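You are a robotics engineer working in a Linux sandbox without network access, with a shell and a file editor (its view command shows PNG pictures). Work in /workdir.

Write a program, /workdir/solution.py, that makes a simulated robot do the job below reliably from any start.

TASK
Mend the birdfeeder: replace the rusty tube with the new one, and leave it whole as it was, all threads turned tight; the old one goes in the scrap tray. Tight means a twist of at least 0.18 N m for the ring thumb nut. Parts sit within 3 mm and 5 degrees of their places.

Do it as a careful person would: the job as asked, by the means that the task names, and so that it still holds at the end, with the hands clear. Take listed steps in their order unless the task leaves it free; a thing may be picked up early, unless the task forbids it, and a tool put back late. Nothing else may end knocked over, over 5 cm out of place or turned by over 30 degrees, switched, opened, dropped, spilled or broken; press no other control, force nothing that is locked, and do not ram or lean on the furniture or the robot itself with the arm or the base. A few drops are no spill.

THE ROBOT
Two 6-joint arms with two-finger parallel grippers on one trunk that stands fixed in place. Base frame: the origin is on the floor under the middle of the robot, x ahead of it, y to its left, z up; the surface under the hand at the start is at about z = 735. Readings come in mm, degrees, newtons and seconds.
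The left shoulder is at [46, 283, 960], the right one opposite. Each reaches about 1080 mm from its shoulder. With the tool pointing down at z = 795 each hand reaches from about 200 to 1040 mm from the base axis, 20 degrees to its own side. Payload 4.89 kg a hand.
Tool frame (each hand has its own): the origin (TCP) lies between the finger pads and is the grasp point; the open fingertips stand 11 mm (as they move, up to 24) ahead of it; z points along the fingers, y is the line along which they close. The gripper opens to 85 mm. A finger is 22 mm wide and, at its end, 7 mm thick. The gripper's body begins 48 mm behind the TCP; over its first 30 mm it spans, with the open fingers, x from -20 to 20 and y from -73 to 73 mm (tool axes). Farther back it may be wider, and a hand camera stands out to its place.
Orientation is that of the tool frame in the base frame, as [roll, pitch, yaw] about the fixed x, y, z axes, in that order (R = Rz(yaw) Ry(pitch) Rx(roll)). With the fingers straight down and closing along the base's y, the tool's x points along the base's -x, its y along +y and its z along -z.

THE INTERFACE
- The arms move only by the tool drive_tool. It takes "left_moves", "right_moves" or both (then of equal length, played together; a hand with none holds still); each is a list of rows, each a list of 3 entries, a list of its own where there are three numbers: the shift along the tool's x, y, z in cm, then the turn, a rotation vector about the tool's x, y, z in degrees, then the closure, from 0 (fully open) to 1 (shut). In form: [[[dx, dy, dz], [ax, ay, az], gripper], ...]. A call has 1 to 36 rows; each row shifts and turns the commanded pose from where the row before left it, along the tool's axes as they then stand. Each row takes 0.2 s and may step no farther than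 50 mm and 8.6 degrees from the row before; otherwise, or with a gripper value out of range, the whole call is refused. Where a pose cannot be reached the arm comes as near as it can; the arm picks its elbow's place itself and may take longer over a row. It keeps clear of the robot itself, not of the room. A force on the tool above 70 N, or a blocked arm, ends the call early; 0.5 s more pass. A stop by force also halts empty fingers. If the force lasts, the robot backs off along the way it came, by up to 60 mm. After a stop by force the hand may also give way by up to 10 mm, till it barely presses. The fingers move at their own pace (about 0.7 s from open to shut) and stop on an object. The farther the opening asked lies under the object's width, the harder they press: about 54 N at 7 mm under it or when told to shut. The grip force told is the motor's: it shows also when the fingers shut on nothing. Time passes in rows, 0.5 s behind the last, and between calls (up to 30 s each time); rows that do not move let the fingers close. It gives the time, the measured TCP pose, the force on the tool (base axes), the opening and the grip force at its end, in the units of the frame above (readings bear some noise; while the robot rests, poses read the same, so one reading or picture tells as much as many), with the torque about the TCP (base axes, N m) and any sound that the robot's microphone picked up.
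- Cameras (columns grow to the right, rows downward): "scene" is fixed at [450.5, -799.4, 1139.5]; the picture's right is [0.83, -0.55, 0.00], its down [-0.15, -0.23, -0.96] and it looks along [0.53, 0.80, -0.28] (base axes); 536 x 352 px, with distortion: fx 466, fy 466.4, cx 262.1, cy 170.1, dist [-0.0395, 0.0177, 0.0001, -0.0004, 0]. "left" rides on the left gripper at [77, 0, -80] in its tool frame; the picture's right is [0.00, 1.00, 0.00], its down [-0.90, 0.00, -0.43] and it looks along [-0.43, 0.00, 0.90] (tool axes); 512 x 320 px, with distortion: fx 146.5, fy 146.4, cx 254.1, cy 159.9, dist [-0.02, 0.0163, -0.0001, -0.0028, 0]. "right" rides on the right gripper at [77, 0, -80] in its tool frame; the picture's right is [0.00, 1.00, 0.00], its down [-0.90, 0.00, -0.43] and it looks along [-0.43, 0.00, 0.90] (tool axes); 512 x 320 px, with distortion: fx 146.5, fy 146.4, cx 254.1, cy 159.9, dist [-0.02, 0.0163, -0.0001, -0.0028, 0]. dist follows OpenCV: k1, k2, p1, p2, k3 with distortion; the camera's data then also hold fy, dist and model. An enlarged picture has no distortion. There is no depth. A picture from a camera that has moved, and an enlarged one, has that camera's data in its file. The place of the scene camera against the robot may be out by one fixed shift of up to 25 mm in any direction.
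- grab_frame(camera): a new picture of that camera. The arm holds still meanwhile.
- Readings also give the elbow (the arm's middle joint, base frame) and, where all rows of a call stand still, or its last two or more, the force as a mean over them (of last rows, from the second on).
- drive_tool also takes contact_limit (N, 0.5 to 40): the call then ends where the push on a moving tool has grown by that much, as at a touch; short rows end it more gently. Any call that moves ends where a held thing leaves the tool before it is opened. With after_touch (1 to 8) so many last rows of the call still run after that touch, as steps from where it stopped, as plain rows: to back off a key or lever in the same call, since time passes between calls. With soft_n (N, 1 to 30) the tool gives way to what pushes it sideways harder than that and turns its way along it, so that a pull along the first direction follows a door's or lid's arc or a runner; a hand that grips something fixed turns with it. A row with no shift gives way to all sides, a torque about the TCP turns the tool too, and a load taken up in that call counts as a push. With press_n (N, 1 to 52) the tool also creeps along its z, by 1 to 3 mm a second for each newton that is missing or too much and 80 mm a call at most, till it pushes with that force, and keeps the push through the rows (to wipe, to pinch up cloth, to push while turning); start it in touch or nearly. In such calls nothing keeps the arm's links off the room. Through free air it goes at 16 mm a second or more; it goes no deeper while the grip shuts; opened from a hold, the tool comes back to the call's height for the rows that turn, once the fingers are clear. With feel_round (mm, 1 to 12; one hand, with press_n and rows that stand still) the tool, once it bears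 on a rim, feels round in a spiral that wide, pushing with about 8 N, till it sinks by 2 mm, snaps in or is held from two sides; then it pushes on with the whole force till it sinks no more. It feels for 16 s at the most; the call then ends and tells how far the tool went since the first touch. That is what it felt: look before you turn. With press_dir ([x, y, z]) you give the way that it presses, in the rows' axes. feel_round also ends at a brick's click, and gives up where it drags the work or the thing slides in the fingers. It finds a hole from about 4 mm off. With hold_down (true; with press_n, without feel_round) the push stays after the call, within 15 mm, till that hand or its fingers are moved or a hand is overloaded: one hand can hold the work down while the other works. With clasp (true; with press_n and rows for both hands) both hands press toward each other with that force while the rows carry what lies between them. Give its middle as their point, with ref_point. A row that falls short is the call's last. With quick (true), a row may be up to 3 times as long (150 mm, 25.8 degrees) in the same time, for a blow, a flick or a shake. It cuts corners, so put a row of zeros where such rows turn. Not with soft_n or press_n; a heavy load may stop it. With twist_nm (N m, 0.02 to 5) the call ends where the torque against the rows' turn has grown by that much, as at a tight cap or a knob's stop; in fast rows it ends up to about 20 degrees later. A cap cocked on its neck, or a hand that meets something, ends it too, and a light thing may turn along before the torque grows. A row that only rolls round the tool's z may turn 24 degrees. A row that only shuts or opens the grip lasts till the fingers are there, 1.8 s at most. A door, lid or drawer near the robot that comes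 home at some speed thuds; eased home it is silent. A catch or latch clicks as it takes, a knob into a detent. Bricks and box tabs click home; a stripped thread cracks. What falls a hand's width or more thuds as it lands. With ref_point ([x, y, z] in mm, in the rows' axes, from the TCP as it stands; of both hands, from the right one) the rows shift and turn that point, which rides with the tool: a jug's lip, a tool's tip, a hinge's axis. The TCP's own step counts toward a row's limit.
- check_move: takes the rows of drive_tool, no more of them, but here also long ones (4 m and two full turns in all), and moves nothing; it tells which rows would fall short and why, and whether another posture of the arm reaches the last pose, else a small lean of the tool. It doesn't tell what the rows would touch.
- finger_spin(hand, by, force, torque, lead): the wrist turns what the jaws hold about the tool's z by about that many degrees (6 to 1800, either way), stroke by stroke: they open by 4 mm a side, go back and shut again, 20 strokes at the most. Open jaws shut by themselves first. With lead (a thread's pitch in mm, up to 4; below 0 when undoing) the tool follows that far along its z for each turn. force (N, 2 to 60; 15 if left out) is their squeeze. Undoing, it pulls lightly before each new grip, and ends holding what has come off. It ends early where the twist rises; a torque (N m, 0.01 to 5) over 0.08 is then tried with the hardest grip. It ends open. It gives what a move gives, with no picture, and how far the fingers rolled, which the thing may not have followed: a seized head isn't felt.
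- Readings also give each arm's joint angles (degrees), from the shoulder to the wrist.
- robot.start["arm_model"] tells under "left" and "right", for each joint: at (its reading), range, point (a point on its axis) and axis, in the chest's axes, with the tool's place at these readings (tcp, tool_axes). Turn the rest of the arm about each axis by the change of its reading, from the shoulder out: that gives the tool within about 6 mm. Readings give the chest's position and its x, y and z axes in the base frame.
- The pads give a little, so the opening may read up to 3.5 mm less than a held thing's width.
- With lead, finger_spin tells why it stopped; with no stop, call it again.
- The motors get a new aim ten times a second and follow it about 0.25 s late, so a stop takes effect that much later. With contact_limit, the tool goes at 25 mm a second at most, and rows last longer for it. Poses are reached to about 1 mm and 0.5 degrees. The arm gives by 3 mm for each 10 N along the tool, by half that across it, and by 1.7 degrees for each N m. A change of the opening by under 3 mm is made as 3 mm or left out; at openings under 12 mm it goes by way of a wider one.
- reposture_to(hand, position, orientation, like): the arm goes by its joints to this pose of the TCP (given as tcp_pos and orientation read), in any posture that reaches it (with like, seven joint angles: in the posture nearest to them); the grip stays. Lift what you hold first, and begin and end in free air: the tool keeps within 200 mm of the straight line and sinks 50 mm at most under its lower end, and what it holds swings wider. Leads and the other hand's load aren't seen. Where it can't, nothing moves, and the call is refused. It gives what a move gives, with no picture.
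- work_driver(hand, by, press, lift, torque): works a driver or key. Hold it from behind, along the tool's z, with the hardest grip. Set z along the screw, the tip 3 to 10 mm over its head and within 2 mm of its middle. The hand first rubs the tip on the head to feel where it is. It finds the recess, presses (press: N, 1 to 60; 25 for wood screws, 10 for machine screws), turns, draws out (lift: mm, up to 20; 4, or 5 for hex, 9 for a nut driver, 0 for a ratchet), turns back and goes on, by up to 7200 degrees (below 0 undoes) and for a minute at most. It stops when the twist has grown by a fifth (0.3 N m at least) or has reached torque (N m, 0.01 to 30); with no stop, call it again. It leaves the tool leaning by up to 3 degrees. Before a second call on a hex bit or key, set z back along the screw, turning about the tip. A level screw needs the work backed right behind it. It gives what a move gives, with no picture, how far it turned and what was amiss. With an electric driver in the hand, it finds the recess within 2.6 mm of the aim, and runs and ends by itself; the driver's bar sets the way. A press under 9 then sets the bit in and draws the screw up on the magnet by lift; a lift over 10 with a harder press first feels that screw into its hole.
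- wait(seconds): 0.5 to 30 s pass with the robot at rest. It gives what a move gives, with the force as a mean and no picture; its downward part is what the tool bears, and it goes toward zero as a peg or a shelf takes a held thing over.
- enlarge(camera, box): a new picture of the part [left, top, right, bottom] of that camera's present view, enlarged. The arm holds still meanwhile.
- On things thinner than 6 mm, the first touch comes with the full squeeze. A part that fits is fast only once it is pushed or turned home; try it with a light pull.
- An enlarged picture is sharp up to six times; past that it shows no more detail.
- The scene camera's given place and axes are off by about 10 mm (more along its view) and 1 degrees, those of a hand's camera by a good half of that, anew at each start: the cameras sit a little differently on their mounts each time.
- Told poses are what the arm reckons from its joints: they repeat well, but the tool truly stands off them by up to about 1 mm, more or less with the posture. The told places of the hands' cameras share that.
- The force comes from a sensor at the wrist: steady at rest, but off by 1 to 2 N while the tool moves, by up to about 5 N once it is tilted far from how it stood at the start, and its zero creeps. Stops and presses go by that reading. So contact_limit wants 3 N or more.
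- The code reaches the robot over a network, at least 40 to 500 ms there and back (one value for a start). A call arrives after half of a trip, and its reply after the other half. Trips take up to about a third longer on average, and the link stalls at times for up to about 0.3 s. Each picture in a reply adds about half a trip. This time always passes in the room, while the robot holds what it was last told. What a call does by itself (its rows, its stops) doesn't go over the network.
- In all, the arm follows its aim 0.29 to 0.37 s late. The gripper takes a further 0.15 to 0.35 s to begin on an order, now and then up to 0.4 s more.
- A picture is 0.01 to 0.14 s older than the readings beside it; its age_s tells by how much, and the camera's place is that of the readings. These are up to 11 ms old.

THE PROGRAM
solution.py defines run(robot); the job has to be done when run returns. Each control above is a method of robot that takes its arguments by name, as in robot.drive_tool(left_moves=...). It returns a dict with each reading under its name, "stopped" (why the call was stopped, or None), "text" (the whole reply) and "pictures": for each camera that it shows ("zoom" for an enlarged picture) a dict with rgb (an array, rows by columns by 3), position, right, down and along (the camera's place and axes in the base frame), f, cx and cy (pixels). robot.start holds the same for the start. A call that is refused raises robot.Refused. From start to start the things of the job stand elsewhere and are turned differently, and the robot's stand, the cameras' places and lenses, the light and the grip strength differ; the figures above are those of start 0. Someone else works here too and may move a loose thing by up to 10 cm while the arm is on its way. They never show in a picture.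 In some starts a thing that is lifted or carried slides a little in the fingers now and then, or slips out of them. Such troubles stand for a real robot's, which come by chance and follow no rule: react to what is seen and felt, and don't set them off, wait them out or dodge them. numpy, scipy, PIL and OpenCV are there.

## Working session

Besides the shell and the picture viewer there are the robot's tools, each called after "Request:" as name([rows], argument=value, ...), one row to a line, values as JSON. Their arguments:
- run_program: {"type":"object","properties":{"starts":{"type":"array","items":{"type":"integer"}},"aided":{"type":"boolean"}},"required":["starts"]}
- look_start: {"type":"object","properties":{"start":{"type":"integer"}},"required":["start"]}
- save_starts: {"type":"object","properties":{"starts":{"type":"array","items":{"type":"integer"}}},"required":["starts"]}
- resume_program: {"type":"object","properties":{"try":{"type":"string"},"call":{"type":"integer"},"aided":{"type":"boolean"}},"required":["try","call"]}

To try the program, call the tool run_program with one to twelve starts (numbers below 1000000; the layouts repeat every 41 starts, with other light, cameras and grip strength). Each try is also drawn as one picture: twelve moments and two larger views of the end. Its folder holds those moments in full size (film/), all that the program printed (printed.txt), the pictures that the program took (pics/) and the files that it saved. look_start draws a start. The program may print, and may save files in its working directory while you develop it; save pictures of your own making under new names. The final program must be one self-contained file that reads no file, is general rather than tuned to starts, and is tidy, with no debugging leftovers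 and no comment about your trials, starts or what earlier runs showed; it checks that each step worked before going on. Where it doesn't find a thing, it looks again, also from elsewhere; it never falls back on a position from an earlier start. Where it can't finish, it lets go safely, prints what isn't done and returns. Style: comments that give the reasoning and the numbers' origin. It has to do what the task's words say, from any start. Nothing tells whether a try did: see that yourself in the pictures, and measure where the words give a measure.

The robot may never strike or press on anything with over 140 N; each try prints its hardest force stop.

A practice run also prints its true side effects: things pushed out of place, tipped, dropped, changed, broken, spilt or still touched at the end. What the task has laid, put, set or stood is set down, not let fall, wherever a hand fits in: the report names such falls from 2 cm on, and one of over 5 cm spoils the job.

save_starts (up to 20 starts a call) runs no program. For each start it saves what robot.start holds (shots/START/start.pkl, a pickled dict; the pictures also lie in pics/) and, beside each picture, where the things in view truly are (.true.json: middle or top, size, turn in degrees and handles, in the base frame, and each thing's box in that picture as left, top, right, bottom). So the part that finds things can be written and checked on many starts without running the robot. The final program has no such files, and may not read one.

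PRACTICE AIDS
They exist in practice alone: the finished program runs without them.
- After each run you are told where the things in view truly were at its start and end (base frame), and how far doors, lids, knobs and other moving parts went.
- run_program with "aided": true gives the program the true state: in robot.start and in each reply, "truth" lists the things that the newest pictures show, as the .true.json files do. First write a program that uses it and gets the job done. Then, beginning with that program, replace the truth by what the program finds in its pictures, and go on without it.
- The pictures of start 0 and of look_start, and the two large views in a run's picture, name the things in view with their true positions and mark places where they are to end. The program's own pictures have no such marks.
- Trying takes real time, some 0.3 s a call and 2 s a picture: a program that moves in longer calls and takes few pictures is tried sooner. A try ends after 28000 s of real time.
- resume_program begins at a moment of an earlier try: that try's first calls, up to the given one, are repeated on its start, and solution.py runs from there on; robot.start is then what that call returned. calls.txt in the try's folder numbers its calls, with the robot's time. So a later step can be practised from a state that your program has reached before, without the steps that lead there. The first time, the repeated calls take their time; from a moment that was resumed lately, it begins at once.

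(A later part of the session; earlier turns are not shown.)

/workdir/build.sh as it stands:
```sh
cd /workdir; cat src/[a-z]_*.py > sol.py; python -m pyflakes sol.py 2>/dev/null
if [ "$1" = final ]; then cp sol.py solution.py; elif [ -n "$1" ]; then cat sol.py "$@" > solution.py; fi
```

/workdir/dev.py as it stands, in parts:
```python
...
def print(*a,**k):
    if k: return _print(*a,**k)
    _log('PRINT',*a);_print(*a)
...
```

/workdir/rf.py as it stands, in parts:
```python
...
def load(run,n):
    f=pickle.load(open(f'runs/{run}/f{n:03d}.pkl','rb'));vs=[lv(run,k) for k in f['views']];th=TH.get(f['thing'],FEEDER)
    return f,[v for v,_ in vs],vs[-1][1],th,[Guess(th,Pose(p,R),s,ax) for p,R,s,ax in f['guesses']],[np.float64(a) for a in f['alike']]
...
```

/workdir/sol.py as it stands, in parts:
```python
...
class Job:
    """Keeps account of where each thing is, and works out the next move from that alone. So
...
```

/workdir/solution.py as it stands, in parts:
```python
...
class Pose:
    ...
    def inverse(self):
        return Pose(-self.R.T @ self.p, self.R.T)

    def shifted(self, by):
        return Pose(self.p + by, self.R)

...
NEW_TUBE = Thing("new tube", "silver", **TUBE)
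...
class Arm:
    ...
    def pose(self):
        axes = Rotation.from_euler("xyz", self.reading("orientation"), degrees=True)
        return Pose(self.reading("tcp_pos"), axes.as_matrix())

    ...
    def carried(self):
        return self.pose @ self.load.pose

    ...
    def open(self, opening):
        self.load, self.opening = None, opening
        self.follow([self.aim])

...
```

```bash
cd /workdir && cat > tubetest.py <<'EOF'
_rf0=Job.reach_for
Job.reach_for=staticmethod(lambda arm,thing,point:(lambda s: s if arm.side=='right' or s<0 else 0.01*s)(_rf0(arm,thing,point)))
EOF
sh build.sh dev.py && python -m pyflakes solution.py; awk 'length>100' sol.py; cat src/c_arm.py
```

```text
# --------------------------------------------------------------------------- the arms

OPEN = 85.0
WRIST_LIMIT = 160.0     # the last joint ends at 175 degrees
STEEPEST = 57.0         # leaning more, the hand's body would meet the table
STRETCH = 12.0          # reach that may be missing: a lean of 3 degrees makes up for it


def roomy(width):
    """An opening that leaves 11 mm on each side of a part, and the nut's ring room to turn."""
    return min(OPEN, max(width + 22, 40))


@dataclass
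class Load:
    """What a hand holds, and the opening at which the fingers stopped on it."""

    thing: Thing
    pose: Pose      # in tool axes
    width: float


class Arm:
    """One arm with its hand and camera. drive_tool moves relative to the commanded pose, which
    it does not tell, so the arm keeps its own account of it (aim)."""

    def __init__(self, robot, side):
        self.robot, self.side, self.reply = robot, side, robot.start
        self.outer = 1 if side == "left" else -1
        self.base = np.array([60, 420 * self.outer, 960.0])  # where joints 1 and 2 meet
        self.home = self.facing(np.array([420, 300 * self.outer, 1120.0]), -Z)
        self.room = 490.0   # how far out the arm may swing: for now, as far as at home
        self.aim, self.opening, self.load = self.pose, OPEN, None
        self.lens = robot.start["pictures"][side]
        self.camera = self.pose.inverse() @ camera_pose(self.lens)
        self.mount, self.tint = np.zeros(6), None

    def reading(self, name):
        return self.reply[f"{self.side}_{name}"]

    @property
    def pose(self):
        axes = Rotation.from_euler("xyz", self.reading("orientation"), degrees=True)
        return Pose(self.reading("tcp_pos"), axes.as_matrix())

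    @property
    def carried(self):
        return self.pose @ self.load.pose

    # Link sizes are those of the arm model: upper arm and forearm 817 together, then links of
    # 133.5 (sideways) and 100 to the wrist, which lies 242 behind the TCP.

    def plane(self, point, z):
        """Outward and sideways direction of the arm's plane for a TCP and tool direction."""
        out = (point - 242 * z - self.base)[:2]
        heading = math.atan2(out[1], out[0]) + self.outer * math.asin(min(1, 133.5 / norm(out)))
        outward = np.array([math.cos(heading), math.sin(heading), 0])
        return outward, np.cross(Z, outward)

    def facing(self, point, z, roll=0.0):
        """The tool pose along z with the last joint turned by roll, clockwise, from its middle."""
        x = unit(np.cross(self.plane(point, z)[1], z))
        return Pose(point, np.column_stack([x, np.cross(z, x), z]) @ turn(roll * Z))

    def roll_of(self, tool):
        x = self.facing(tool.p, tool.z).R.T @ tool.R[:, 0]
        return math.degrees(math.atan2(x[1], x[0]))

    def forearm_end(self, tool):
        return tool.p - 242 * tool.z + 100 * self.facing(tool.p, tool.z).R[:, 0]

    def reach(self, tool):
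        """How much farther the arm could stretch at this pose."""
        end = self.forearm_end(tool) - self.base
        return 817 - math.hypot(end @ self.plane(tool.p, tool.z)[0], end[2])

    def from_other(self, point):
        """Level distance of a point from where the other hand waits."""
        return norm((point - self.home.p * (1, -1, 1))[:2])

    def cramped(self, tool):
        """Whether hand or forearm (40 mm in radius) would be farther out than there is room, or
        the robot would halt the arm to keep clear of itself: near the other hand (each is up to
        100 mm in radius, and this one may rise anywhere), or folded so far that the elbow swings
        back into the trunk (with the forearm's end about 60 mm from the shoulder's axis)."""
        end, (outward, sideways) = self.forearm_end(tool), self.plane(tool.p, tool.z)
        forearm = end + 133.5 * self.outer * sideways
        hand = tool(hand_corners(OPEN, OPEN))[..., 1] * self.outer
        return (max(forearm[1] * self.outer + 40, hand.max()) > self.room
                or min(map(self.from_other, (tool.p, tool(-242 * Z), end))) < 190
                or (end - self.base) @ outward < 120)

    def within_reach(self, tool):
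        """The pose, leant outward about the fingertips as far as the arm is too short for it.
        Each degree brings the wrist about 5 mm nearer."""
        for _ in range(40):
            missing = 2 - self.reach(tool)
            if missing < 0.1:
                return tool
            lean = min(missing / 5, 1)
            tool = tool.turned(turn(-lean * self.plane(tool.p, tool.z)[1]), tool(24 * Z))
        raise Setback("a place is out of reach")

    def lowest(self, tool):
        """Height of the lowest point of hand and load, with room to let go of it."""
        span = (self.load.width, roomy(self.load.width)) if self.load else (self.opening,) * 2
        points = hand_corners(*span).reshape(-1, 3)
        if self.load:
            points = np.concatenate([points, self.load.pose(self.load.thing.points)])
        return tool(points)[:, 2].min()

    def path(self, target, step=35.0):
        """Poses on a straight line, turning so that the last joint never meets its end."""
        start = self.aim
        swing = turn_of(aligning(start.z, target.z))
        first, last = self.roll_of(start), self.roll_of(target)
        count = math.ceil(max(norm(target.p - start.p) / step,
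                              math.hypot(norm(swing), last - first) / 7, 1))
        return [self.facing(start.p + share * (target.p - start.p), turn(share * swing) @ start.z,
                            first + share * (last - first))
                for share in np.arange(1, count + 1) / count]

    def follow(self, poses, **options):
        """Drive through the poses. Returns why the move was stopped, if it was."""
        rows, last = [], self.aim
        for pose in poses:
            step = last.inverse() @ pose
            spin = turn_of(step.R)
            only_rolls = norm(step.p[:2]) + norm(spin[:2]) < 1e-6
            # A row may hold 50 mm and 8.6 degrees, or 24 degrees of pure roll.
            count = math.ceil(max(norm(step.p) / 48, norm(spin) / (23.9 if only_rolls else 8.5), 1))
            rows += [(turn(-spin * i / count) @ step.p / count, spin / count) for i in range(count)]
            last = pose
        closure = 1.0 if self.load else float(1 - self.opening / OPEN)
        rows = [[np.round(shift / 10, 5).tolist(), np.round(spin, 4).tolist(), closure]
                for shift, spin in rows]
        for i in range(0, len(rows), 36):
            self.reply = self.robot.drive_tool(**{f"{self.side}_moves": rows[i:i + 36]}, **options)
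            if self.reply["stopped"]:
                break
        stopped = self.reply["stopped"]
        self.aim = self.pose if stopped or "press_n" in options else last
        if self.load and (self.reading("gripper_force") < 8
                          or abs(self.reading("width") - self.load.width) > 3.5):
            name = self.load.thing.name
            self.release()
            raise Setback(f"the {name} slipped from the fingers")
        return stopped

    def glide(self, poses):
        """Follow poses through free air, and correct the account of the aim by where the tool
        comes to rest: poses are reached to 1 mm and 0.5 degrees, more is the account's error."""
        if self.follow([self.within_reach(pose) for pose in poses]):
            raise Setback(f"the {self.side} arm was stopped: {self.reply['stopped']}")
        shift, spin = self.pose.p - self.aim.p, turn_of(self.pose.R @ self.aim.R.T)
        gain = 1.0 if norm(shift) > 1.6 or norm(spin) > 0.6 else 0.35
        self.aim = Pose(self.aim.p + gain * shift, turn(gain * spin) @ self.aim.R)
        if norm(shift) > 30:  # the robot tells of no stop when it keeps clear of itself
            raise Setback(f"the {self.side} arm fell short of its aim")

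    def move(self, target, step=35.0):
        self.glide(self.path(target, step))

    def settle(self, target):
        """Move, and once or twice again if the tool stands off by more than it need."""
        target = self.within_reach(target)
        for _ in range(3):
            self.move(target, 15)
            if norm(self.pose.p - target.p) < 0.9 and angle(self.pose.z, target.z) < 0.4:
                break

    def probe(self, poses, limit=4.0):
        """Follow poses till a touch; the force reading is good to 2 N in motion."""
        return self.follow([self.within_reach(pose) for pose in poses], contact_limit=limit)

    def open(self, opening):
        self.load, self.opening = None, opening
        self.follow([self.aim])

    def release(self):
        self.open(roomy(self.load.width))

    def close(self, width):
        """Shut the fingers. Returns whether they stopped on something of about that width."""
        self.opening = 0.0
        self.follow([self.aim])
        self.opening = self.reading("width")
        return abs(self.opening - width) < 3.5 and self.reading("gripper_force") > 15

    def look(self, point, radius):
        """An enlarged picture of what lies within a radius of a point."""
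        eye = self.pose @ self.camera @ Pose(self.mount[:3], turn(self.mount[3:]))
        x, y, depth = eye.inverse()(point)
        scale = self.lens["f"] / max(depth, 30)
        size = np.array(self.lens["rgb"].shape[1::-1])
        half = size / 2 * np.clip(2 * radius * scale / size[1], 1 / 6, 1)  # sharp up to 6 times
        middle = np.clip((self.lens["cx"] + x * scale, self.lens["cy"] + y * scale),
                         half, size - half)
        box = [int(edge) for edge in np.rint([*(middle - half), *(middle + half)])]
        picture = self.robot.enlarge(camera=self.side, box=box)["pictures"]["zoom"]
        view = View(picture, self.tint, self.mount, self.pose, self.reading("width"))
        self.tint = view.tint
        return view

    def awkwardness(self, tool, shut, opening, obstacles, roll=0.0):
        """How poor a pose is to work in (0 is ideal); infinite if it is out of reach or the hand
        would touch the table or one of the obstacle points."""
        spare = self.reach(tool)
        if spare < -STRETCH or angle(tool.z, -Z) > STEEPEST or self.cramped(tool):
            return math.inf
        tool = self.within_reach(tool)
        wrist = self.roll_of(tool)
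        body = tool(hand_corners(shut, opening)[[3, 4, 5, 9, 10, 11]])[..., 2].min()
        forearm = self.forearm_end(tool)[2] - 70  # a joint's housing, with some air
        if abs(wrist) > WRIST_LIMIT or min(body - 8, forearm - 15) < TABLE:
            return math.inf
        gap = clearance(tool, shut, opening, obstacles)
        joints = np.array([tool(-242 * Z), self.forearm_end(tool)])
        if gap < 1 or np.linalg.norm(obstacles[:, None] - joints, axis=-1).min() < 80:
            return math.inf
        outward, sideways = self.plane(tool.p, tool.z)
        return (abs(wrist - roll) / 100 + max(0, 1 - spare / 25) + max(0, 12 - gap) / 6
                + abs(tool.z @ sideways) + 3 * max(0, -tool.z @ outward))
python3.13: No module named pyflakes
```

Request:
run_program(starts=[3002,7011,5412,7038], aided=true)

```text
start 3002: the program ran to its end; ended at 652 s after 427 calls; force stops 0; side effects: none; picture: runs/051_start3002/film.png
truly, at the start (base frame, mm): new tube middle [752.0, 138.0, 771.0], turned 116.0 degrees; feeder roof middle [800.0, -50.0, 844.0], turned -90.0 degrees; spacer bead middle [800.0, -50.0, 866.0], turned -90.0 degrees; ring thumb nut middle [800.0, -50.0, 893.0], turned -90.0 degrees; rusty tube middle [800.0, -50.0, 782.0], turned -90.0 degrees; scrap top [825.0, -340.0, 739.0], turned -90.0 degrees; leaflet middle [948.0, 279.0, 868.0], turned -76.0 degrees; scrap tray middle [825.0, -340.0, 752.0], turned -90.0 degrees
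truly, at the end (base frame, mm): new tube middle [800.0, -50.0, 782.0], turned 102.0 degrees; feeder roof middle [800.0, -50.0, 844.0], turned -120.0 degrees; spacer bead middle [800.0, -50.0, 866.0], turned -121.0 degrees; ring thumb nut middle [800.0, -50.0, 893.0], turned -91.0 degrees; rusty tube middle [824.0, -340.0, 775.0], turned -109.0 degrees; scrap top [825.0, -340.0, 739.0], turned -90.0 degrees
Done: the feeder is whole with its new tube, and the rusty one is in the tray.

start 7011: the program ran to its end; ended at 654 s after 435 calls; force stops 0; side effects: none; picture: runs/051_start7011/film.png
truly, at the start (base frame, mm): new tube middle [919.0, 167.0, 771.0], turned -68.0 degrees; feeder roof middle [850.0, 0.0, 844.0], turned -90.0 degrees; spacer bead middle [850.0, 0.0, 866.0], turned -90.0 degrees; ring thumb nut middle [850.0, 0.0, 893.0], turned -90.0 degrees; rusty tube middle [850.0, 0.0, 782.0], turned -90.0 degrees; scrap top [875.0, -290.0, 739.0], turned -90.0 degrees; scrap tray middle [875.0, -290.0, 752.0], turned -90.0 degrees
truly, at the end (base frame, mm): new tube middle [849.0, -1.0, 782.0], turned -79.0 degrees; feeder roof middle [850.0, -1.0, 844.0], turned -154.0 degrees; spacer bead middle [849.0, -1.0, 866.0], turned -142.0 degrees; ring thumb nut middle [849.0, 0.0, 893.0], turned -130.0 degrees; rusty tube middle [874.0, -291.0, 775.0], turned -107.0 degrees; scrap top [875.0, -290.0, 739.0], turned -90.0 degrees
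Trying again: the ring thumb nut slipped from the fingers.
Trying again: the brass collar slipped from the fingers.
Done: the feeder is whole with its new tube, and the rusty one is in the tray.

start 5412: the program ran to its end; ended at 635 s after 406 calls; force stops 0; side effects: none; picture: runs/051_start5412/film.png
truly, at the start (base frame, mm): new tube middle [919.0, 167.0, 771.0], turned -68.0 degrees; feeder roof middle [850.0, 0.0, 844.0], turned -90.0 degrees; spacer bead middle [850.0, 0.0, 866.0], turned -90.0 degrees; ring thumb nut middle [850.0, 0.0, 893.0], turned -90.0 degrees; rusty tube middle [850.0, 0.0, 782.0], turned -90.0 degrees; scrap top [875.0, -290.0, 739.0], turned -90.0 degrees
truly, at the end (base frame, mm): new tube middle [850.0, 0.0, 782.0], turned -79.0 degrees; feeder roof middle [851.0, 0.0, 844.0], turned -151.0 degrees; spacer bead middle [850.0, 0.0, 866.0], turned -150.0 degrees; ring thumb nut middle [850.0, 0.0, 893.0], turned -130.0 degrees; rusty tube middle [875.0, -291.0, 775.0], turned -110.0 degrees; scrap top [875.0, -290.0, 739.0], turned -90.0 degrees
Done: the feeder is whole with its new tube, and the rusty one is in the tray.

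start 7038: the program ran to its end; ended at 678 s after 402 calls; force stops 0; side effects: none; picture: runs/051_start7038/film.png
truly, at the start (base frame, mm): new tube middle [812.0, 223.0, 771.0], turned 29.0 degrees; feeder roof middle [850.0, 0.0, 844.0], turned -90.0 degrees; spacer bead middle [850.0, 0.0, 866.0], turned -90.0 degrees; ring thumb nut middle [850.0, 0.0, 893.0], turned -90.0 degrees; rusty tube middle [850.0, 0.0, 782.0], turned -90.0 degrees; scrap top [875.0, -290.0, 739.0], turned -90.0 degrees
truly, at the end (base frame, mm): new tube middle [849.0, -1.0, 782.0], turned 7.0 degrees; feeder roof middle [849.0, 0.0, 844.0], turned -102.0 degrees; spacer bead middle [849.0, 0.0, 866.0], turned -104.0 degrees; ring thumb nut middle [849.0, 0.0, 893.0], turned -132.0 degrees; rusty tube middle [874.0, -290.0, 775.0], turned -110.0 degrees; scrap top [875.0, -290.0, 739.0], turned -90.0 degrees
Done: the feeder is whole with its new tube, and the rusty one is in the tray.
```

```bash
cd /workdir && ls runs | tail -5 && for r in 051_start3002 051_start7011 051_start5412 051_start7038; do echo == $r; grep -E "PRINT|see_load.* new tube|see_load.* rusty" runs/$r/log.txt | sed -E 's/ +/ /g' | cut -c1-190; done
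```

```text
050_start7952
051_start3002
051_start5412
051_start7011
051_start7038
== 051_start3002
 FIT v59+0 see_load<set_down<scrap rusty tube [ 827.9 -341.9 819.3] tilt 0.2 yaw -20 match 0.97 err [ 1.9 -0.7 0.3] true tilt 0 yaw -110.0 #55
 FIT v59+0 see_load<set_down<scrap rusty tube [ 827.9 -341.9 819.3] tilt 0.2 yaw -20 match 0.98 err [ 1.9 -0.8 0.3] true tilt 0 yaw -110.0 #56
 FIT v59+0 see_load<set_down<scrap rusty tube [ 827.9 -341.9 819.3] tilt 0.2 yaw -20 match 0.97 err [ 1.9 -0.7 0.3] true tilt 0 yaw -110.0 #57
 FIT v59+0 see_load<set_down<scrap rusty tube [ 828.4 -341.9 819.1] tilt 0.8 yaw -20 match 0.98 err [ 1.9 -0.8 0.1] true tilt 0 yaw -110.0 #58
 FIT v65+0 see_load<centre<slide_on new tube [799. -52. 912.1] tilt 0.3 yaw -10 match 0.96 err [ 0.8 -1. 1.1] true tilt 1 yaw 103.0 #64
 FIT v65+0 see_load<centre<slide_on new tube [799. -52. 912.1] tilt 0.3 yaw -10 match 0.91 err [ 0.8 -1.1 1.1] true tilt 1 yaw 103.0 #65
 FIT v65+0 see_load<centre<slide_on new tube [801.2 -50.8 898.8] tilt 0.3 yaw -10 match 0.60 err [ 3. 0.1 -12.2] true tilt 1 yaw 103.0 #66
 FIT v65+0 see_load<centre<slide_on new tube [798.9 -52. 912. ] tilt 0.0 yaw -10 match 0.96 err [ 0.9 -1. 1. ] true tilt 1 yaw 103.0 #67
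 FIT v67+0 see_load<centre<slide_on new tube [801.9 -51.1 893.7] tilt 0.3 yaw -10 match 0.98 err [ 0.8 -1.1 0.7] true tilt 1 yaw 103.0 #69
 FIT v67+0 see_load<centre<slide_on new tube [801.9 -51.1 893.7] tilt 0.3 yaw -10 match 0.94 err [ 0.7 -1.2 0.7] true tilt 1 yaw 103.0 #70
 FIT v67+0 see_load<centre<slide_on new tube [804.2 -50. 880.4] tilt 0.3 yaw -10 match 0.62 err [ 3. -0. -12.6] true tilt 1 yaw 103.0 #71
 FIT v67+0 see_load<centre<slide_on new tube [801.9 -51.1 893.6] tilt 0.2 yaw -10 match 0.99 err [ 0.8 -1.1 0.6] true tilt 1 yaw 103.0 #72
 FIT v69+0 see_load<centre<slide_on new tube [801.1 -51.1 763.2] tilt 0.2 yaw -10 match 1.05 err [ 0.2 -1. 1.2] true tilt 0 yaw 103.0 #74
 FIT v69+0 see_load<centre<slide_on new tube [801. -51.1 763.2] tilt 0.2 yaw -10 match 0.99 err [ 0.2 -1. 1.2] true tilt 0 yaw 103.0 #75
 FIT v69+0 see_load<centre<slide_on new tube [802.5 -50.4 750.5] tilt 0.2 yaw -10 match 0.66 err [ 1.6 -0.3 -11.5] true tilt 0 yaw 103.0 #76
 FIT v69+0 see_load<centre<slide_on new tube [801. -51.2 763.2] tilt 0.3 yaw -10 match 1.05 err [ 0.2 -1.1 1.2] true tilt 0 yaw 103.0 #77
PRINT Done: the feeder is whole with its new tube, and the rusty one is in the tray.
== 051_start7011
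PRINT Trying again: the ring thumb nut slipped from the fingers.
 FIT v58+0 see_load<set_down<scrap rusty tube [ 874.4 -290.8 819.1] tilt 0.4 yaw -20 match 0.98 err [-0.8 0.3 0.1] true tilt 2 yaw -108.0 #46
 FIT v58+0 see_load<set_down<scrap rusty tube [ 874.4 -290.8 819.1] tilt 0.4 yaw -20 match 0.98 err [-0.8 0.3 0.1] true tilt 2 yaw -108.0 #47
 FIT v58+0 see_load<set_down<scrap rusty tube [ 874.4 -290.8 819.1] tilt 0.4 yaw -20 match 1.00 err [-0.8 0.3 0.1] true tilt 2 yaw -108.0 #48
 FIT v58+0 see_load<set_down<scrap rusty tube [ 875.7 -290.9 818.6] tilt 2.4 yaw -20 match 1.00 err [-0.8 0.3 -0.4] true tilt 2 yaw -108.0 #49
 FIT v64+0 see_load<centre<slide_on new tube [846.3 -1.7 913. ] tilt 0.2 yaw -10 match 0.89 err [-2.6 -1.7 1. ] true tilt 0 yaw -78.0 #55
 FIT v64+0 see_load<centre<slide_on new tube [848.7 -0.7 911.7] tilt 0.2 yaw -10 match 0.79 err [-0.2 -0.7 -0.3] true tilt 0 yaw -78.0 #56
 FIT v64+0 see_load<centre<slide_on new tube [835.6 -3.6 912.7] tilt 0.2 yaw -10 match 0.47 err [-13.3 -3.6 0.7] true tilt 0 yaw -78.0 #57
 FIT v64+0 see_load<centre<slide_on new tube [848.1 -0.9 912.4] tilt 1.2 yaw -10 match 1.03 err [-1.6 -1.2 0.4] true tilt 0 yaw -78.0 #58
 FIT v66+0 see_load<centre<slide_on new tube [849.7 0.9 891. ] tilt 0.3 yaw -10 match 0.78 err [-1.2 -0.1 0. ] true tilt 0 yaw -78.0 #60
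 FIT v66+0 see_load<centre<slide_on new tube [849.8 1. 891. ] tilt 0.3 yaw -10 match 0.73 err [-1.1 -0.1 0. ] true tilt 0 yaw -78.0 #61
 FIT v66+0 see_load<centre<slide_on new tube [849. 0.6 873.5] tilt 0.3 yaw -10 match 0.48 err [ -1.8 -0.4 -17.6] true tilt 0 yaw -78.0 #62
 FIT v66+0 see_load<centre<slide_on new tube [850. 0.9 892.2] tilt 2.3 yaw -10 match 0.87 err [-2.4 -0.7 1.2] true tilt 0 yaw -78.0 #63
 FIT v68+0 see_load<centre<slide_on new tube [849.1 0. 763.3] tilt 0.1 yaw -10 match 0.94 err [-1.9 -1. 1.3] true tilt 2 yaw -78.0 #65
 FIT v68+0 see_load<centre<slide_on new tube [849. -0. 763.3] tilt 0.1 yaw -10 match 0.83 err [-2. -1.1 1.3] true tilt 2 yaw -78.0 #66
 FIT v68+0 see_load<centre<slide_on new tube [850.9 0.2 750.6] tilt 0.1 yaw -10 match 0.43 err [ -0.1 -0.8 -11.4] true tilt 2 yaw -78.0 #67
 FIT v68+0 see_load<centre<slide_on new tube [848.6 0. 762.4] tilt 2.1 yaw -10 match 1.00 err [-1.1 -0.6 0.4] true tilt 2 yaw -78.0 #68
PRINT Trying again: the brass collar slipped from the fingers.
PRINT Done: the feeder is whole with its new tube, and the rusty one is in the tray.
== 051_start5412
 FIT v54+0 see_load<set_down<scrap rusty tube [ 875.7 -290.8 818.1] tilt 0.2 yaw -20 match 0.98 err [0.6 0.1 0.1] true tilt 0 yaw -110.0 #51
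 FIT v54+0 see_load<set_down<scrap rusty tube [ 875.7 -290.8 818.1] tilt 0.2 yaw -20 match 0.98 err [0.6 0.1 0.1] true tilt 0 yaw -110.0 #52
 FIT v54+0 see_load<set_down<scrap rusty tube [ 875.7 -290.8 818.1] tilt 0.2 yaw -20 match 0.98 err [0.6 0.1 0.1] true tilt 0 yaw -110.0 #53
 FIT v54+0 see_load<set_down<scrap rusty tube [ 876.2 -290.9 817.9] tilt 0.9 yaw -20 match 0.97 err [ 0.6 0.1 -0.1] true tilt 0 yaw -110.0 #54
 FIT v60+0 see_load<centre<slide_on new tube [847.5 -1.4 914.1] tilt 0.1 yaw -10 match 0.77 err [-2.6 -0.4 2.1] true tilt 0 yaw -78.0 #60
 FIT v60+0 see_load<centre<slide_on new tube [850.3 -0.6 911.9] tilt 0.1 yaw -10 match 0.63 err [ 0.3 0.4 -0.1] true tilt 0 yaw -78.0 #61
 FIT v60+0 see_load<centre<slide_on new tube [852.8 0.8 892.2] tilt 0.1 yaw -10 match 0.50 err [ 2.8 1.7 -19.8] true tilt 0 yaw -78.0 #62
 FIT v60+0 see_load<centre<slide_on new tube [850.5 -0.6 912.2] tilt 0.7 yaw -10 match 0.80 err [0.1 0.2 0.2] true tilt 0 yaw -78.0 #63
 FIT v62+0 see_load<centre<slide_on new tube [850.9 -0.6 893.5] tilt 0.1 yaw -10 match 0.78 err [-2.2 -0.7 2.5] true tilt 0 yaw -78.0 #65
 FIT v62+0 see_load<centre<slide_on new tube [850.9 -0.6 893.6] tilt 0.1 yaw -10 match 0.74 err [-2.2 -0.6 2.6] true tilt 0 yaw -78.0 #66
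 FIT v62+0 see_load<centre<slide_on new tube [856.5 2.1 871.6] tilt 0.1 yaw -10 match 0.46 err [ 3.5 2.1 -19.4] true tilt 0 yaw -78.0 #67
 FIT v62+0 see_load<centre<slide_on new tube [854.2 1.1 891.4] tilt 0.8 yaw -10 match 0.80 err [0.7 0.9 0.4] true tilt 0 yaw -78.0 #68
 FIT v64+0 see_load<centre<slide_on new tube [852.6 0.8 761.9] tilt 0.1 yaw -10 match 0.96 err [-0.4 -0.3 -0.1] true tilt 0 yaw -78.0 #70
 FIT v64+0 see_load<centre<slide_on new tube [853. 0.9 761.7] tilt 0.1 yaw -10 match 0.84 err [-0.1 -0.2 -0.3] true tilt 0 yaw -78.0 #71
 FIT v64+0 see_load<centre<slide_on new tube [851.5 0.2 751.2] tilt 0.1 yaw -10 match 0.53 err [ -1.5 -0.9 -10.8] true tilt 0 yaw -78.0 #72
 FIT v64+0 see_load<centre<slide_on new tube [852.7 0.8 762.1] tilt 0.7 yaw -10 match 0.98 err [-0.7 -0.4 0.1] true tilt 0 yaw -78.0 #73
PRINT Done: the feeder is whole with its new tube, and the rusty one is in the tray.
== 051_start7038
 FIT v54+0 see_load<set_down<scrap rusty tube [ 875.8 -289.2 818.4] tilt 0.2 yaw -20 match 0.98 err [-0.3 0.9 -0.6] true tilt 0 yaw -110.0 #51
 FIT v54+0 see_load<set_down<scrap rusty tube [ 875.8 -289.2 818.4] tilt 0.2 yaw -20 match 0.98 err [-0.2 0.9 -0.6] true tilt 0 yaw -110.0 #52
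 FIT v54+0 see_load<set_down<scrap rusty tube [ 875.8 -289.2 818.4] tilt 0.2 yaw -20 match 0.98 err [-0.3 0.9 -0.6] true tilt 0 yaw -110.0 #53
 FIT v54+0 see_load<set_down<scrap rusty tube [ 876.2 -289.3 818.2] tilt 0.9 yaw -20 match 0.98 err [-0.3 0.9 -0.8] true tilt 0 yaw -110.0 #54
 FIT v60+0 see_load<centre<slide_on new tube [847.6 0.3 911.7] tilt 0.3 yaw -150 match 0.89 err [-2.2 0.4 0.7] true tilt 1 yaw 8.0 #60
 FIT v60+0 see_load<centre<slide_on new tube [847.7 0.4 911.7] tilt 0.3 yaw -150 match 0.87 err [-2.2 0.4 0.7] true tilt 1 yaw 8.0 #61
 FIT v60+0 see_load<centre<slide_on new tube [849.7 1.2 898.6] tilt 0.3 yaw -150 match 0.56 err [ -0.2 1.3 -12.4] true tilt 1 yaw 8.0 #62
 FIT v60+0 see_load<centre<slide_on new tube [847.7 0.3 911.8] tilt 0.1 yaw -150 match 0.90 err [-2.3 0.3 0.8] true tilt 1 yaw 8.0 #63
 FIT v62+0 see_load<centre<slide_on new tube [848.7 1.7 893.3] tilt 0.2 yaw -150 match 0.93 err [-2.2 0.8 0.3] true tilt 1 yaw 8.0 #65
 FIT v62+0 see_load<centre<slide_on new tube [848.8 1.7 893.3] tilt 0.2 yaw -150 match 0.90 err [-2.2 0.8 0.3] true tilt 1 yaw 8.0 #66
 FIT v62+0 see_load<centre<slide_on new tube [848.2 1.3 882.5] tilt 0.2 yaw -150 match 0.61 err [ -2.7 0.5 -10.5] true tilt 1 yaw 8.0 #67
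 FIT v62+0 see_load<centre<slide_on new tube [848.4 1.5 893.5] tilt 0.5 yaw -150 match 0.91 err [-2.3 0.6 0.5] true tilt 1 yaw 8.0 #68
 FIT v64+0 see_load<centre<slide_on new tube [848.3 1.9 763.1] tilt 0.3 yaw -150 match 0.97 err [-2.7 0.7 1.1] true tilt 0 yaw 8.0 #70
 FIT v64+0 see_load<centre<slide_on new tube [848.4 1.8 763. ] tilt 0.3 yaw -150 match 0.94 err [-2.5 0.6 1. ] true tilt 0 yaw 8.0 #71
 FIT v64+0 see_load<centre<slide_on new tube [850.2 3.1 749.9] tilt 0.3 yaw -150 match 0.58 err [ -0.7 1.9 -12.1] true tilt 0 yaw 8.0 #72
 FIT v64+0 see_load<centre<slide_on new tube [848.2 1.8 762.9] tilt 0.5 yaw -150 match 0.99 err [-2.5 0.7 0.9] true tilt 0 yaw 8.0 #73
PRINT Done: the feeder is whole with its new tube, and the rusty one is in the tray.
```

```bash
cd /workdir && cat src/a_head.py
```

```text
"""Mend the birdfeeder: swap its rusty tube for the new one.

The feeder is a stack on a threaded rod that stands in a dish: tube, brass collar, roof,
spacer bead, ring thumb nut. The program takes the stack off from the top, sets the parts
down on free table, stands the old tube in the scrap tray, and builds the stack up again
round the new tube. Every place comes from the hand cameras: the outline of a part's known
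shape is fitted to the picture. Units are mm, degrees, newtons and newton metres.
"""
import contextlib
import itertools
import math
from dataclasses import dataclass

import cv2
import numpy as np
from scipy.ndimage import binary_fill_holes, label
from scipy.optimize import least_squares, minimize
from scipy.spatial.transform import Rotation

TABLE = 735.0  # height of the work surface, from the robot's description
X, Y, Z = np.eye(3)


class Trouble(Exception):
    """The job cannot go on."""


class Setback(Trouble):
    """A move went wrong: the part has to be looked for and taken anew."""


# --------------------------------------------------------------------------- geometry

def norm(v):
    return float(np.linalg.norm(v))


def unit(v):
    return v / np.linalg.norm(v, axis=-1, keepdims=True)


def turn(vector):
    """Rotation matrix of a rotation vector in degrees."""
    return Rotation.from_rotvec(vector, degrees=True).as_matrix()


def turn_of(matrix):
    return Rotation.from_matrix(matrix).as_rotvec(degrees=True)


def angle(a, b):
    return math.degrees(math.atan2(norm(np.cross(a, b)), a @ b))


def aligning(a, b):
    """The smallest rotation that takes direction a to direction b."""
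    axis = np.cross(a, b)
    return turn(angle(a, b) * (unit(axis) if norm(axis) > 1e-9 else X))


def on_table(point, height=0.0):
    return np.array([point[0], point[1], TABLE + height])


class Pose:
    """A place p and axes R. A part's origin is the middle of its foot, its z its axis."""

    def __init__(self, p, R=np.eye(3)):
        self.p, self.R = np.array(p, float), R

    def __matmul__(self, other):
        return Pose(self(other.p), self.R @ other.R)

    def __call__(self, points):
        return points @ self.R.T + self.p

    def inverse(self):
        return Pose(-self.R.T @ self.p, self.R.T)

    def shifted(self, by):
        return Pose(self.p + by, self.R)

    def turned(self, rotation, pivot):
        return Pose(pivot + rotation @ (self.p - pivot), rotation @ self.R)

    @property
    def z(self):
        return self.R[:, 2]

    @property
    def tilt(self):
        return angle(self.z, Z)


# --------------------------------------------------------------------------- the things

CIRCLE = np.linspace(0, 2 * np.pi, 96, endpoint=False)


def lathe(*circles):
    """Points on circles (radius, height) round the z axis."""
    return np.concatenate([np.stack([r * np.cos(CIRCLE), r * np.sin(CIRCLE), 0 * CIRCLE + h], 1)
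                           for r, h in circles])


def ring(radius, wire, height):
    """Points on a ring that stands in the xz plane."""
    a, b = np.meshgrid(CIRCLE[::2], CIRCLE[::6])
    r = radius + wire * np.cos(b)
    points = np.stack([r * np.cos(a), wire * np.sin(b), height + r * np.sin(a)], -1)
    return points.reshape(-1, 3)


def rectangle(half_x, half_y, corner, height):
    """Points all round a rectangle with rounded corners."""
    edge = np.stack([np.cos(CIRCLE), np.sin(CIRCLE)], 1)
    edge *= (half_x, half_y) / np.abs(edge).max(1, keepdims=True)
    limit = np.array([half_x, half_y]) - corner
    inner = np.clip(edge, -limit, limit)
    return np.column_stack([inner + corner * unit(edge - inner), 0 * CIRCLE + height])


@dataclass(eq=False)
class Thing:
    """What is known of a thing beforehand: its shape and colour, and how it can be held."""

    name: str
    colour: str
    pieces: list            # point sets; their convex hulls together give the outline
    seat: float = 0.0       # height of its foot over the table in the whole feeder
    grip: float = 0.0       # height on its axis at which the pads take it ...
    bite: float = 8.0       # ... this far behind the fingertips
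    width: float = 0.0      # its width there
    leans: tuple = (0, 8)   # angles between tool and axis at which it can go on the rod
    holds: tuple = ()       # pinches for when it lies askew: (y, z, slant from y toward z, width)
    bore: tuple = ()        # its hole, if the outline tells little: radius, heights of both ends
    reversible: bool = False
    mesh: bool = False
    sheen: tuple = ()       # other colours that it shows: brass is rust in shade, cream in glare

    def __post_init__(self):
        self.points = np.concatenate(self.pieces)
        self.radius = np.linalg.norm(self.pieces[0][:, :2], axis=1).max()
        self.height = self.points[:, 2].max()
        self.middle = Z * self.height / 2
        self.slide = self.height - self.grip + self.bite  # how far it can sink in the fingers
        self.size = np.linalg.norm(self.points - self.middle, axis=1).max()
        foot = np.linalg.norm(self.points[self.points[:, 2] < 0.1], axis=1).max()
        self.tipping = math.degrees(math.atan2(foot, self.height / 2))

    def at(self, pose):
        return [pose(piece) for piece in self.pieces]

    def ends(self, pose):
        """A pose, and the same one turned end over end."""
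        return [pose, pose.turned(turn(180 * pose.R[:, 0]), pose(self.middle))]


# Sizes are the parts' own, measured from their outlines in calibrated close-ups.
ROD_TOP = 147.5
PITCH = 2.0             # of the rod's thread
THREAD = 8.0            # length of thread that the tight nut covers
HOOPS = np.arange(9.2, 58, 6)   # heights of a tube's wire hoops
TUBE_WALL = lathe(*[(27, h) for h in range(0, 73, 8)])
# The rod would meet the palm if a tube were taken from straight above, hence its lean.
TUBE = dict(pieces=[TUBE_WALL], seat=11, grip=57, bite=12, width=54, leans=(35, 40),
            holds=((0, 50, 0, 54), (0, 36, 0, 54)), reversible=True, mesh=True)
OLD_TUBE = Thing("rusty tube", "rust", **TUBE)
NEW_TUBE = Thing("new tube", "silver", **TUBE)
# Collar, roof and bead are taken as deep as can be: the fingertips end 1 to 3 mm over the
# tube's rim, the roof's slope and the roof's knob. The slope gets the most room, because
# it rises toward the knob and would wedge the closing fingers.
COLLAR = Thing("brass collar", "gold",
               [lathe((27.3, 7), (27.3, 18.8)), lathe((22.7, 0), (22.7, 7))],
               seat=76, grip=14, bite=6, width=55, bore=(19, 0, 18.8), sheen=("rust", "cream"),
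               holds=((0, 14, 0, 55), (0, 9, 0, 55), (-17, 9.4, 90, 19)))
ROOF = Thing("roof", "green",
             [lathe((55.1, 0), (55.1, 1.7), (44, 4.9), (33, 8), (22, 11.1), (12, 14)),
              lathe((12, 14), (12, 29))],
             seat=95, grip=25, width=24, bore=(3.7, 0, 29),
             holds=((0, 25, 0, 24), (0, 26.5, 0, 24), (-43, 2.6, 98, 7)))
BEAD = Thing("spacer bead", "cream", [lathe((9.2, 0), (11.1, 1.9), (11.1, 11.9), (9.1, 14))],
             seat=124, grip=10, width=22, reversible=True, bore=(3.7, 0, 14),
             holds=((0, 7, 0, 22), (0, 11, 0, 22), (0, 7, 90, 14)))
# The nut is held by the flat of its ring, where it cannot spin in the fingers.
NUT = Thing("ring thumb nut", "gold", [lathe((12.7, 0), (12.7, 16.1)), ring(10.5, 2.7, 27)],
            seat=138, grip=27, width=6, leans=(0,), sheen=("rust",),
            holds=((0, 11, 0, 25), (0, 27, 0, 6), (0, 20, 90, 40)))
WHOLE = [NEW_TUBE, COLLAR, ROOF, BEAD, NUT]

DISH = Thing("dish", "green", [lathe((68, 0), (81.1, 25))])
FEEDER = Thing("feeder", "green", DISH.pieces + [ROOF.pieces[0] + Z * ROOF.seat])
TRAY = Thing("scrap tray", "orange",
             [np.concatenate([rectangle(58.7, 83.5, 10, 0), rectangle(60.5, 85.3, 10, 33.5)])])
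DISH_FLOOR, TRAY_FLOOR = 10.0, 4.0
# Floor, socket ring, rim and rod of the dish, as things to keep the hand off.
DISH_SURFACE = np.concatenate(
    [lathe((30, 17), (42, 9), (54, 9), (66, 9), (73, 16), (77, 25), (81, 25))[::2],
     lathe(*[(3, h) for h in np.linspace(15, ROD_TOP, 24)])[::16]])
# The hand comes down and goes up straight, so it cannot work under the roof.
UNDER_ROOF = lathe(*[(ROOF.radius, h) for h in range(15, ROOF.seat, 10)])[::4]


def fingertip(opening):
    """How far the fingertips stand ahead of the TCP. They swing on 57 mm links, which gives
    the stated 11 mm when open and 24 mm when shut."""
    return math.sqrt(57 ** 2 - (opening / 2 - 6.3) ** 2) - 33


def hand_boxes(shut, opening):
    """Boxes (low corner, high corner) round the +y half of the hand, in tool axes, while the
    fingers move between two openings. The first is the fingertip."""
    inner, outer, tip = shut / 2, opening / 2, fingertip(shut)
    return np.array([[(-11.5, inner, tip - 8), (11.5, outer + 8, tip)],
                     [(-13, inner, tip - 28), (13, outer + 20, tip - 8)],
                     [(-19, inner, -48), (19, outer + 31, tip - 28)],
                     [(-20, 0, -78), (20, 73, -48)],       # palm and knuckles
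                     [(-60, 0, -242), (45, 45, -78)],      # body, up to the wrist
                     [(45, 0, -125), (100, 16, -73)]])     # camera


def hand_corners(shut, opening):
    """The eight corners of each box, for both halves of the hand."""
    boxes = hand_boxes(shut, opening)
    half = np.stack([boxes[:, pick, (0, 1, 2)] for pick in np.ndindex(2, 2, 2)], 1)
    return np.concatenate([half, half * (1, -1, 1)])


def clearance(tool, shut, opening, points):
    """The least distance from the hand to any of the points; 0 if one is inside it."""
    points = tool.inverse()(points)
    points[:, 1] = abs(points[:, 1])
    return min(np.linalg.norm(points - np.clip(points, low, high), axis=1).min()
               for low, high in hand_boxes(shut, opening))
```

```bash
cd /workdir && cat > tubetest.py <<'EOF'
_sl0=Job.see_load;_BAD=[]
def _sl(self,arm):
    if arm.load.thing is NEW_TUBE and not _BAD:
        _sl0(self,arm);_BAD.append(arm.load)
        arm.load.pose=arm.pose.inverse()@arm.carried.shifted(15*Z);print('INJECT tube estimate 15 too high')
    elif not(_BAD and arm.load is _BAD[0]): _sl0(self,arm)
Job.see_load=_sl
EOF
sh build.sh dev.py tubetest.py && python -c "import ast;ast.parse(open('solution.py').read())"
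```

```text
(no output)
```

Request:
run_program(starts=[3002,7011,3008], aided=true)

```text
start 3002: the program ran to its end; ended at 850 s after 510 calls; force stops 0; side effects: none; picture: runs/052_start3002/film.png
truly, at the start (base frame, mm): new tube middle [752.0, 138.0, 771.0], turned 116.0 degrees; feeder roof middle [800.0, -50.0, 844.0], turned -90.0 degrees; spacer bead middle [800.0, -50.0, 866.0], turned -90.0 degrees; ring thumb nut middle [800.0, -50.0, 893.0], turned -90.0 degrees; rusty tube middle [800.0, -50.0, 782.0], turned -90.0 degrees; scrap top [825.0, -340.0, 739.0], turned -90.0 degrees; leaflet middle [948.0, 279.0, 868.0], turned -76.0 degrees; scrap tray middle [825.0, -340.0, 752.0], turned -90.0 degrees
truly, at the end (base frame, mm): new tube middle [799.0, -49.0, 782.0], turned 115.0 degrees; feeder roof middle [798.0, -49.0, 844.0], turned -117.0 degrees; spacer bead middle [798.0, -49.0, 866.0], turned -121.0 degrees; ring thumb nut middle [799.0, -49.0, 893.0], turned -90.0 degrees; rusty tube middle [824.0, -341.0, 775.0], turned -110.0 degrees; scrap top [825.0, -340.0, 739.0], turned -90.0 degrees
Trying again: the brass collar slipped from the fingers.
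INJECT tube estimate 15 too high
Trying again: the new tube does not go on the rod.
Done: the feeder is whole with its new tube, and the rusty one is in the tray.

start 7011: the program ran to its end; ended at 903 s after 553 calls; force stops 0; side effects: none; picture: runs/052_start7011/film.png
truly, at the start (base frame, mm): new tube middle [919.0, 167.0, 771.0], turned -68.0 degrees; feeder roof middle [850.0, 0.0, 844.0], turned -90.0 degrees; spacer bead middle [850.0, 0.0, 866.0], turned -90.0 degrees; ring thumb nut middle [850.0, 0.0, 893.0], turned -90.0 degrees; rusty tube middle [850.0, 0.0, 782.0], turned -90.0 degrees; scrap top [875.0, -290.0, 739.0], turned -90.0 degrees; scrap tray middle [875.0, -290.0, 752.0], turned -90.0 degrees
truly, at the end (base frame, mm): new tube middle [849.0, -2.0, 782.0], turned -93.0 degrees; feeder roof middle [850.0, -1.0, 844.0], turned -155.0 degrees; spacer bead middle [849.0, -1.0, 866.0], turned -152.0 degrees; ring thumb nut middle [849.0, -1.0, 893.0], turned -91.0 degrees; rusty tube middle [874.0, -291.0, 775.0], turned -110.0 degrees; scrap top [875.0, -290.0, 739.0], turned -90.0 degrees
INJECT tube estimate 15 too high
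Trying again: the new tube does not go on the rod.
Trying again: the ring thumb nut slipped from the fingers.
Trying again: the ring thumb nut slipped from the fingers.
Done: the feeder is whole with its new tube, and the rusty one is in the tray.

start 3008: the program ran to its end; ended at 968 s after 488 calls; force stops 0; side effects: none; picture: runs/052_start3008/film.png
truly, at the start (base frame, mm): new tube middle [645.0, 168.0, 771.0], turned -14.0 degrees; brass collar middle [750.0, 0.0, 820.0], turned -90.0 degrees; feeder roof middle [750.0, 0.0, 844.0], turned -90.0 degrees; spacer bead middle [750.0, 0.0, 866.0], turned -90.0 degrees; ring thumb nut middle [750.0, 0.0, 893.0], turned -90.0 degrees; rusty tube middle [750.0, 0.0, 782.0], turned -90.0 degrees; scrap top [775.0, -290.0, 739.0], turned -90.0 degrees; scrap tray middle [775.0, -290.0, 752.0], turned -90.0 degrees
truly, at the end (base frame, mm): new tube middle [751.0, 0.0, 782.0], turned -11.0 degrees; brass collar middle [750.0, 0.0, 820.0], turned -99.0 degrees; feeder roof middle [750.0, 1.0, 844.0], turned -101.0 degrees; spacer bead middle [750.0, 0.0, 866.0], turned -111.0 degrees; ring thumb nut middle [751.0, 0.0, 893.0], turned -130.0 degrees; rusty tube middle [774.0, -290.0, 775.0], turned -110.0 degrees; scrap top [775.0, -290.0, 739.0], turned -90.0 degrees
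INJECT tube estimate 15 too high
Trying again: the new tube does not go on the rod.
Done: the feeder is whole with its new tube, and the rusty one is in the tray.
```

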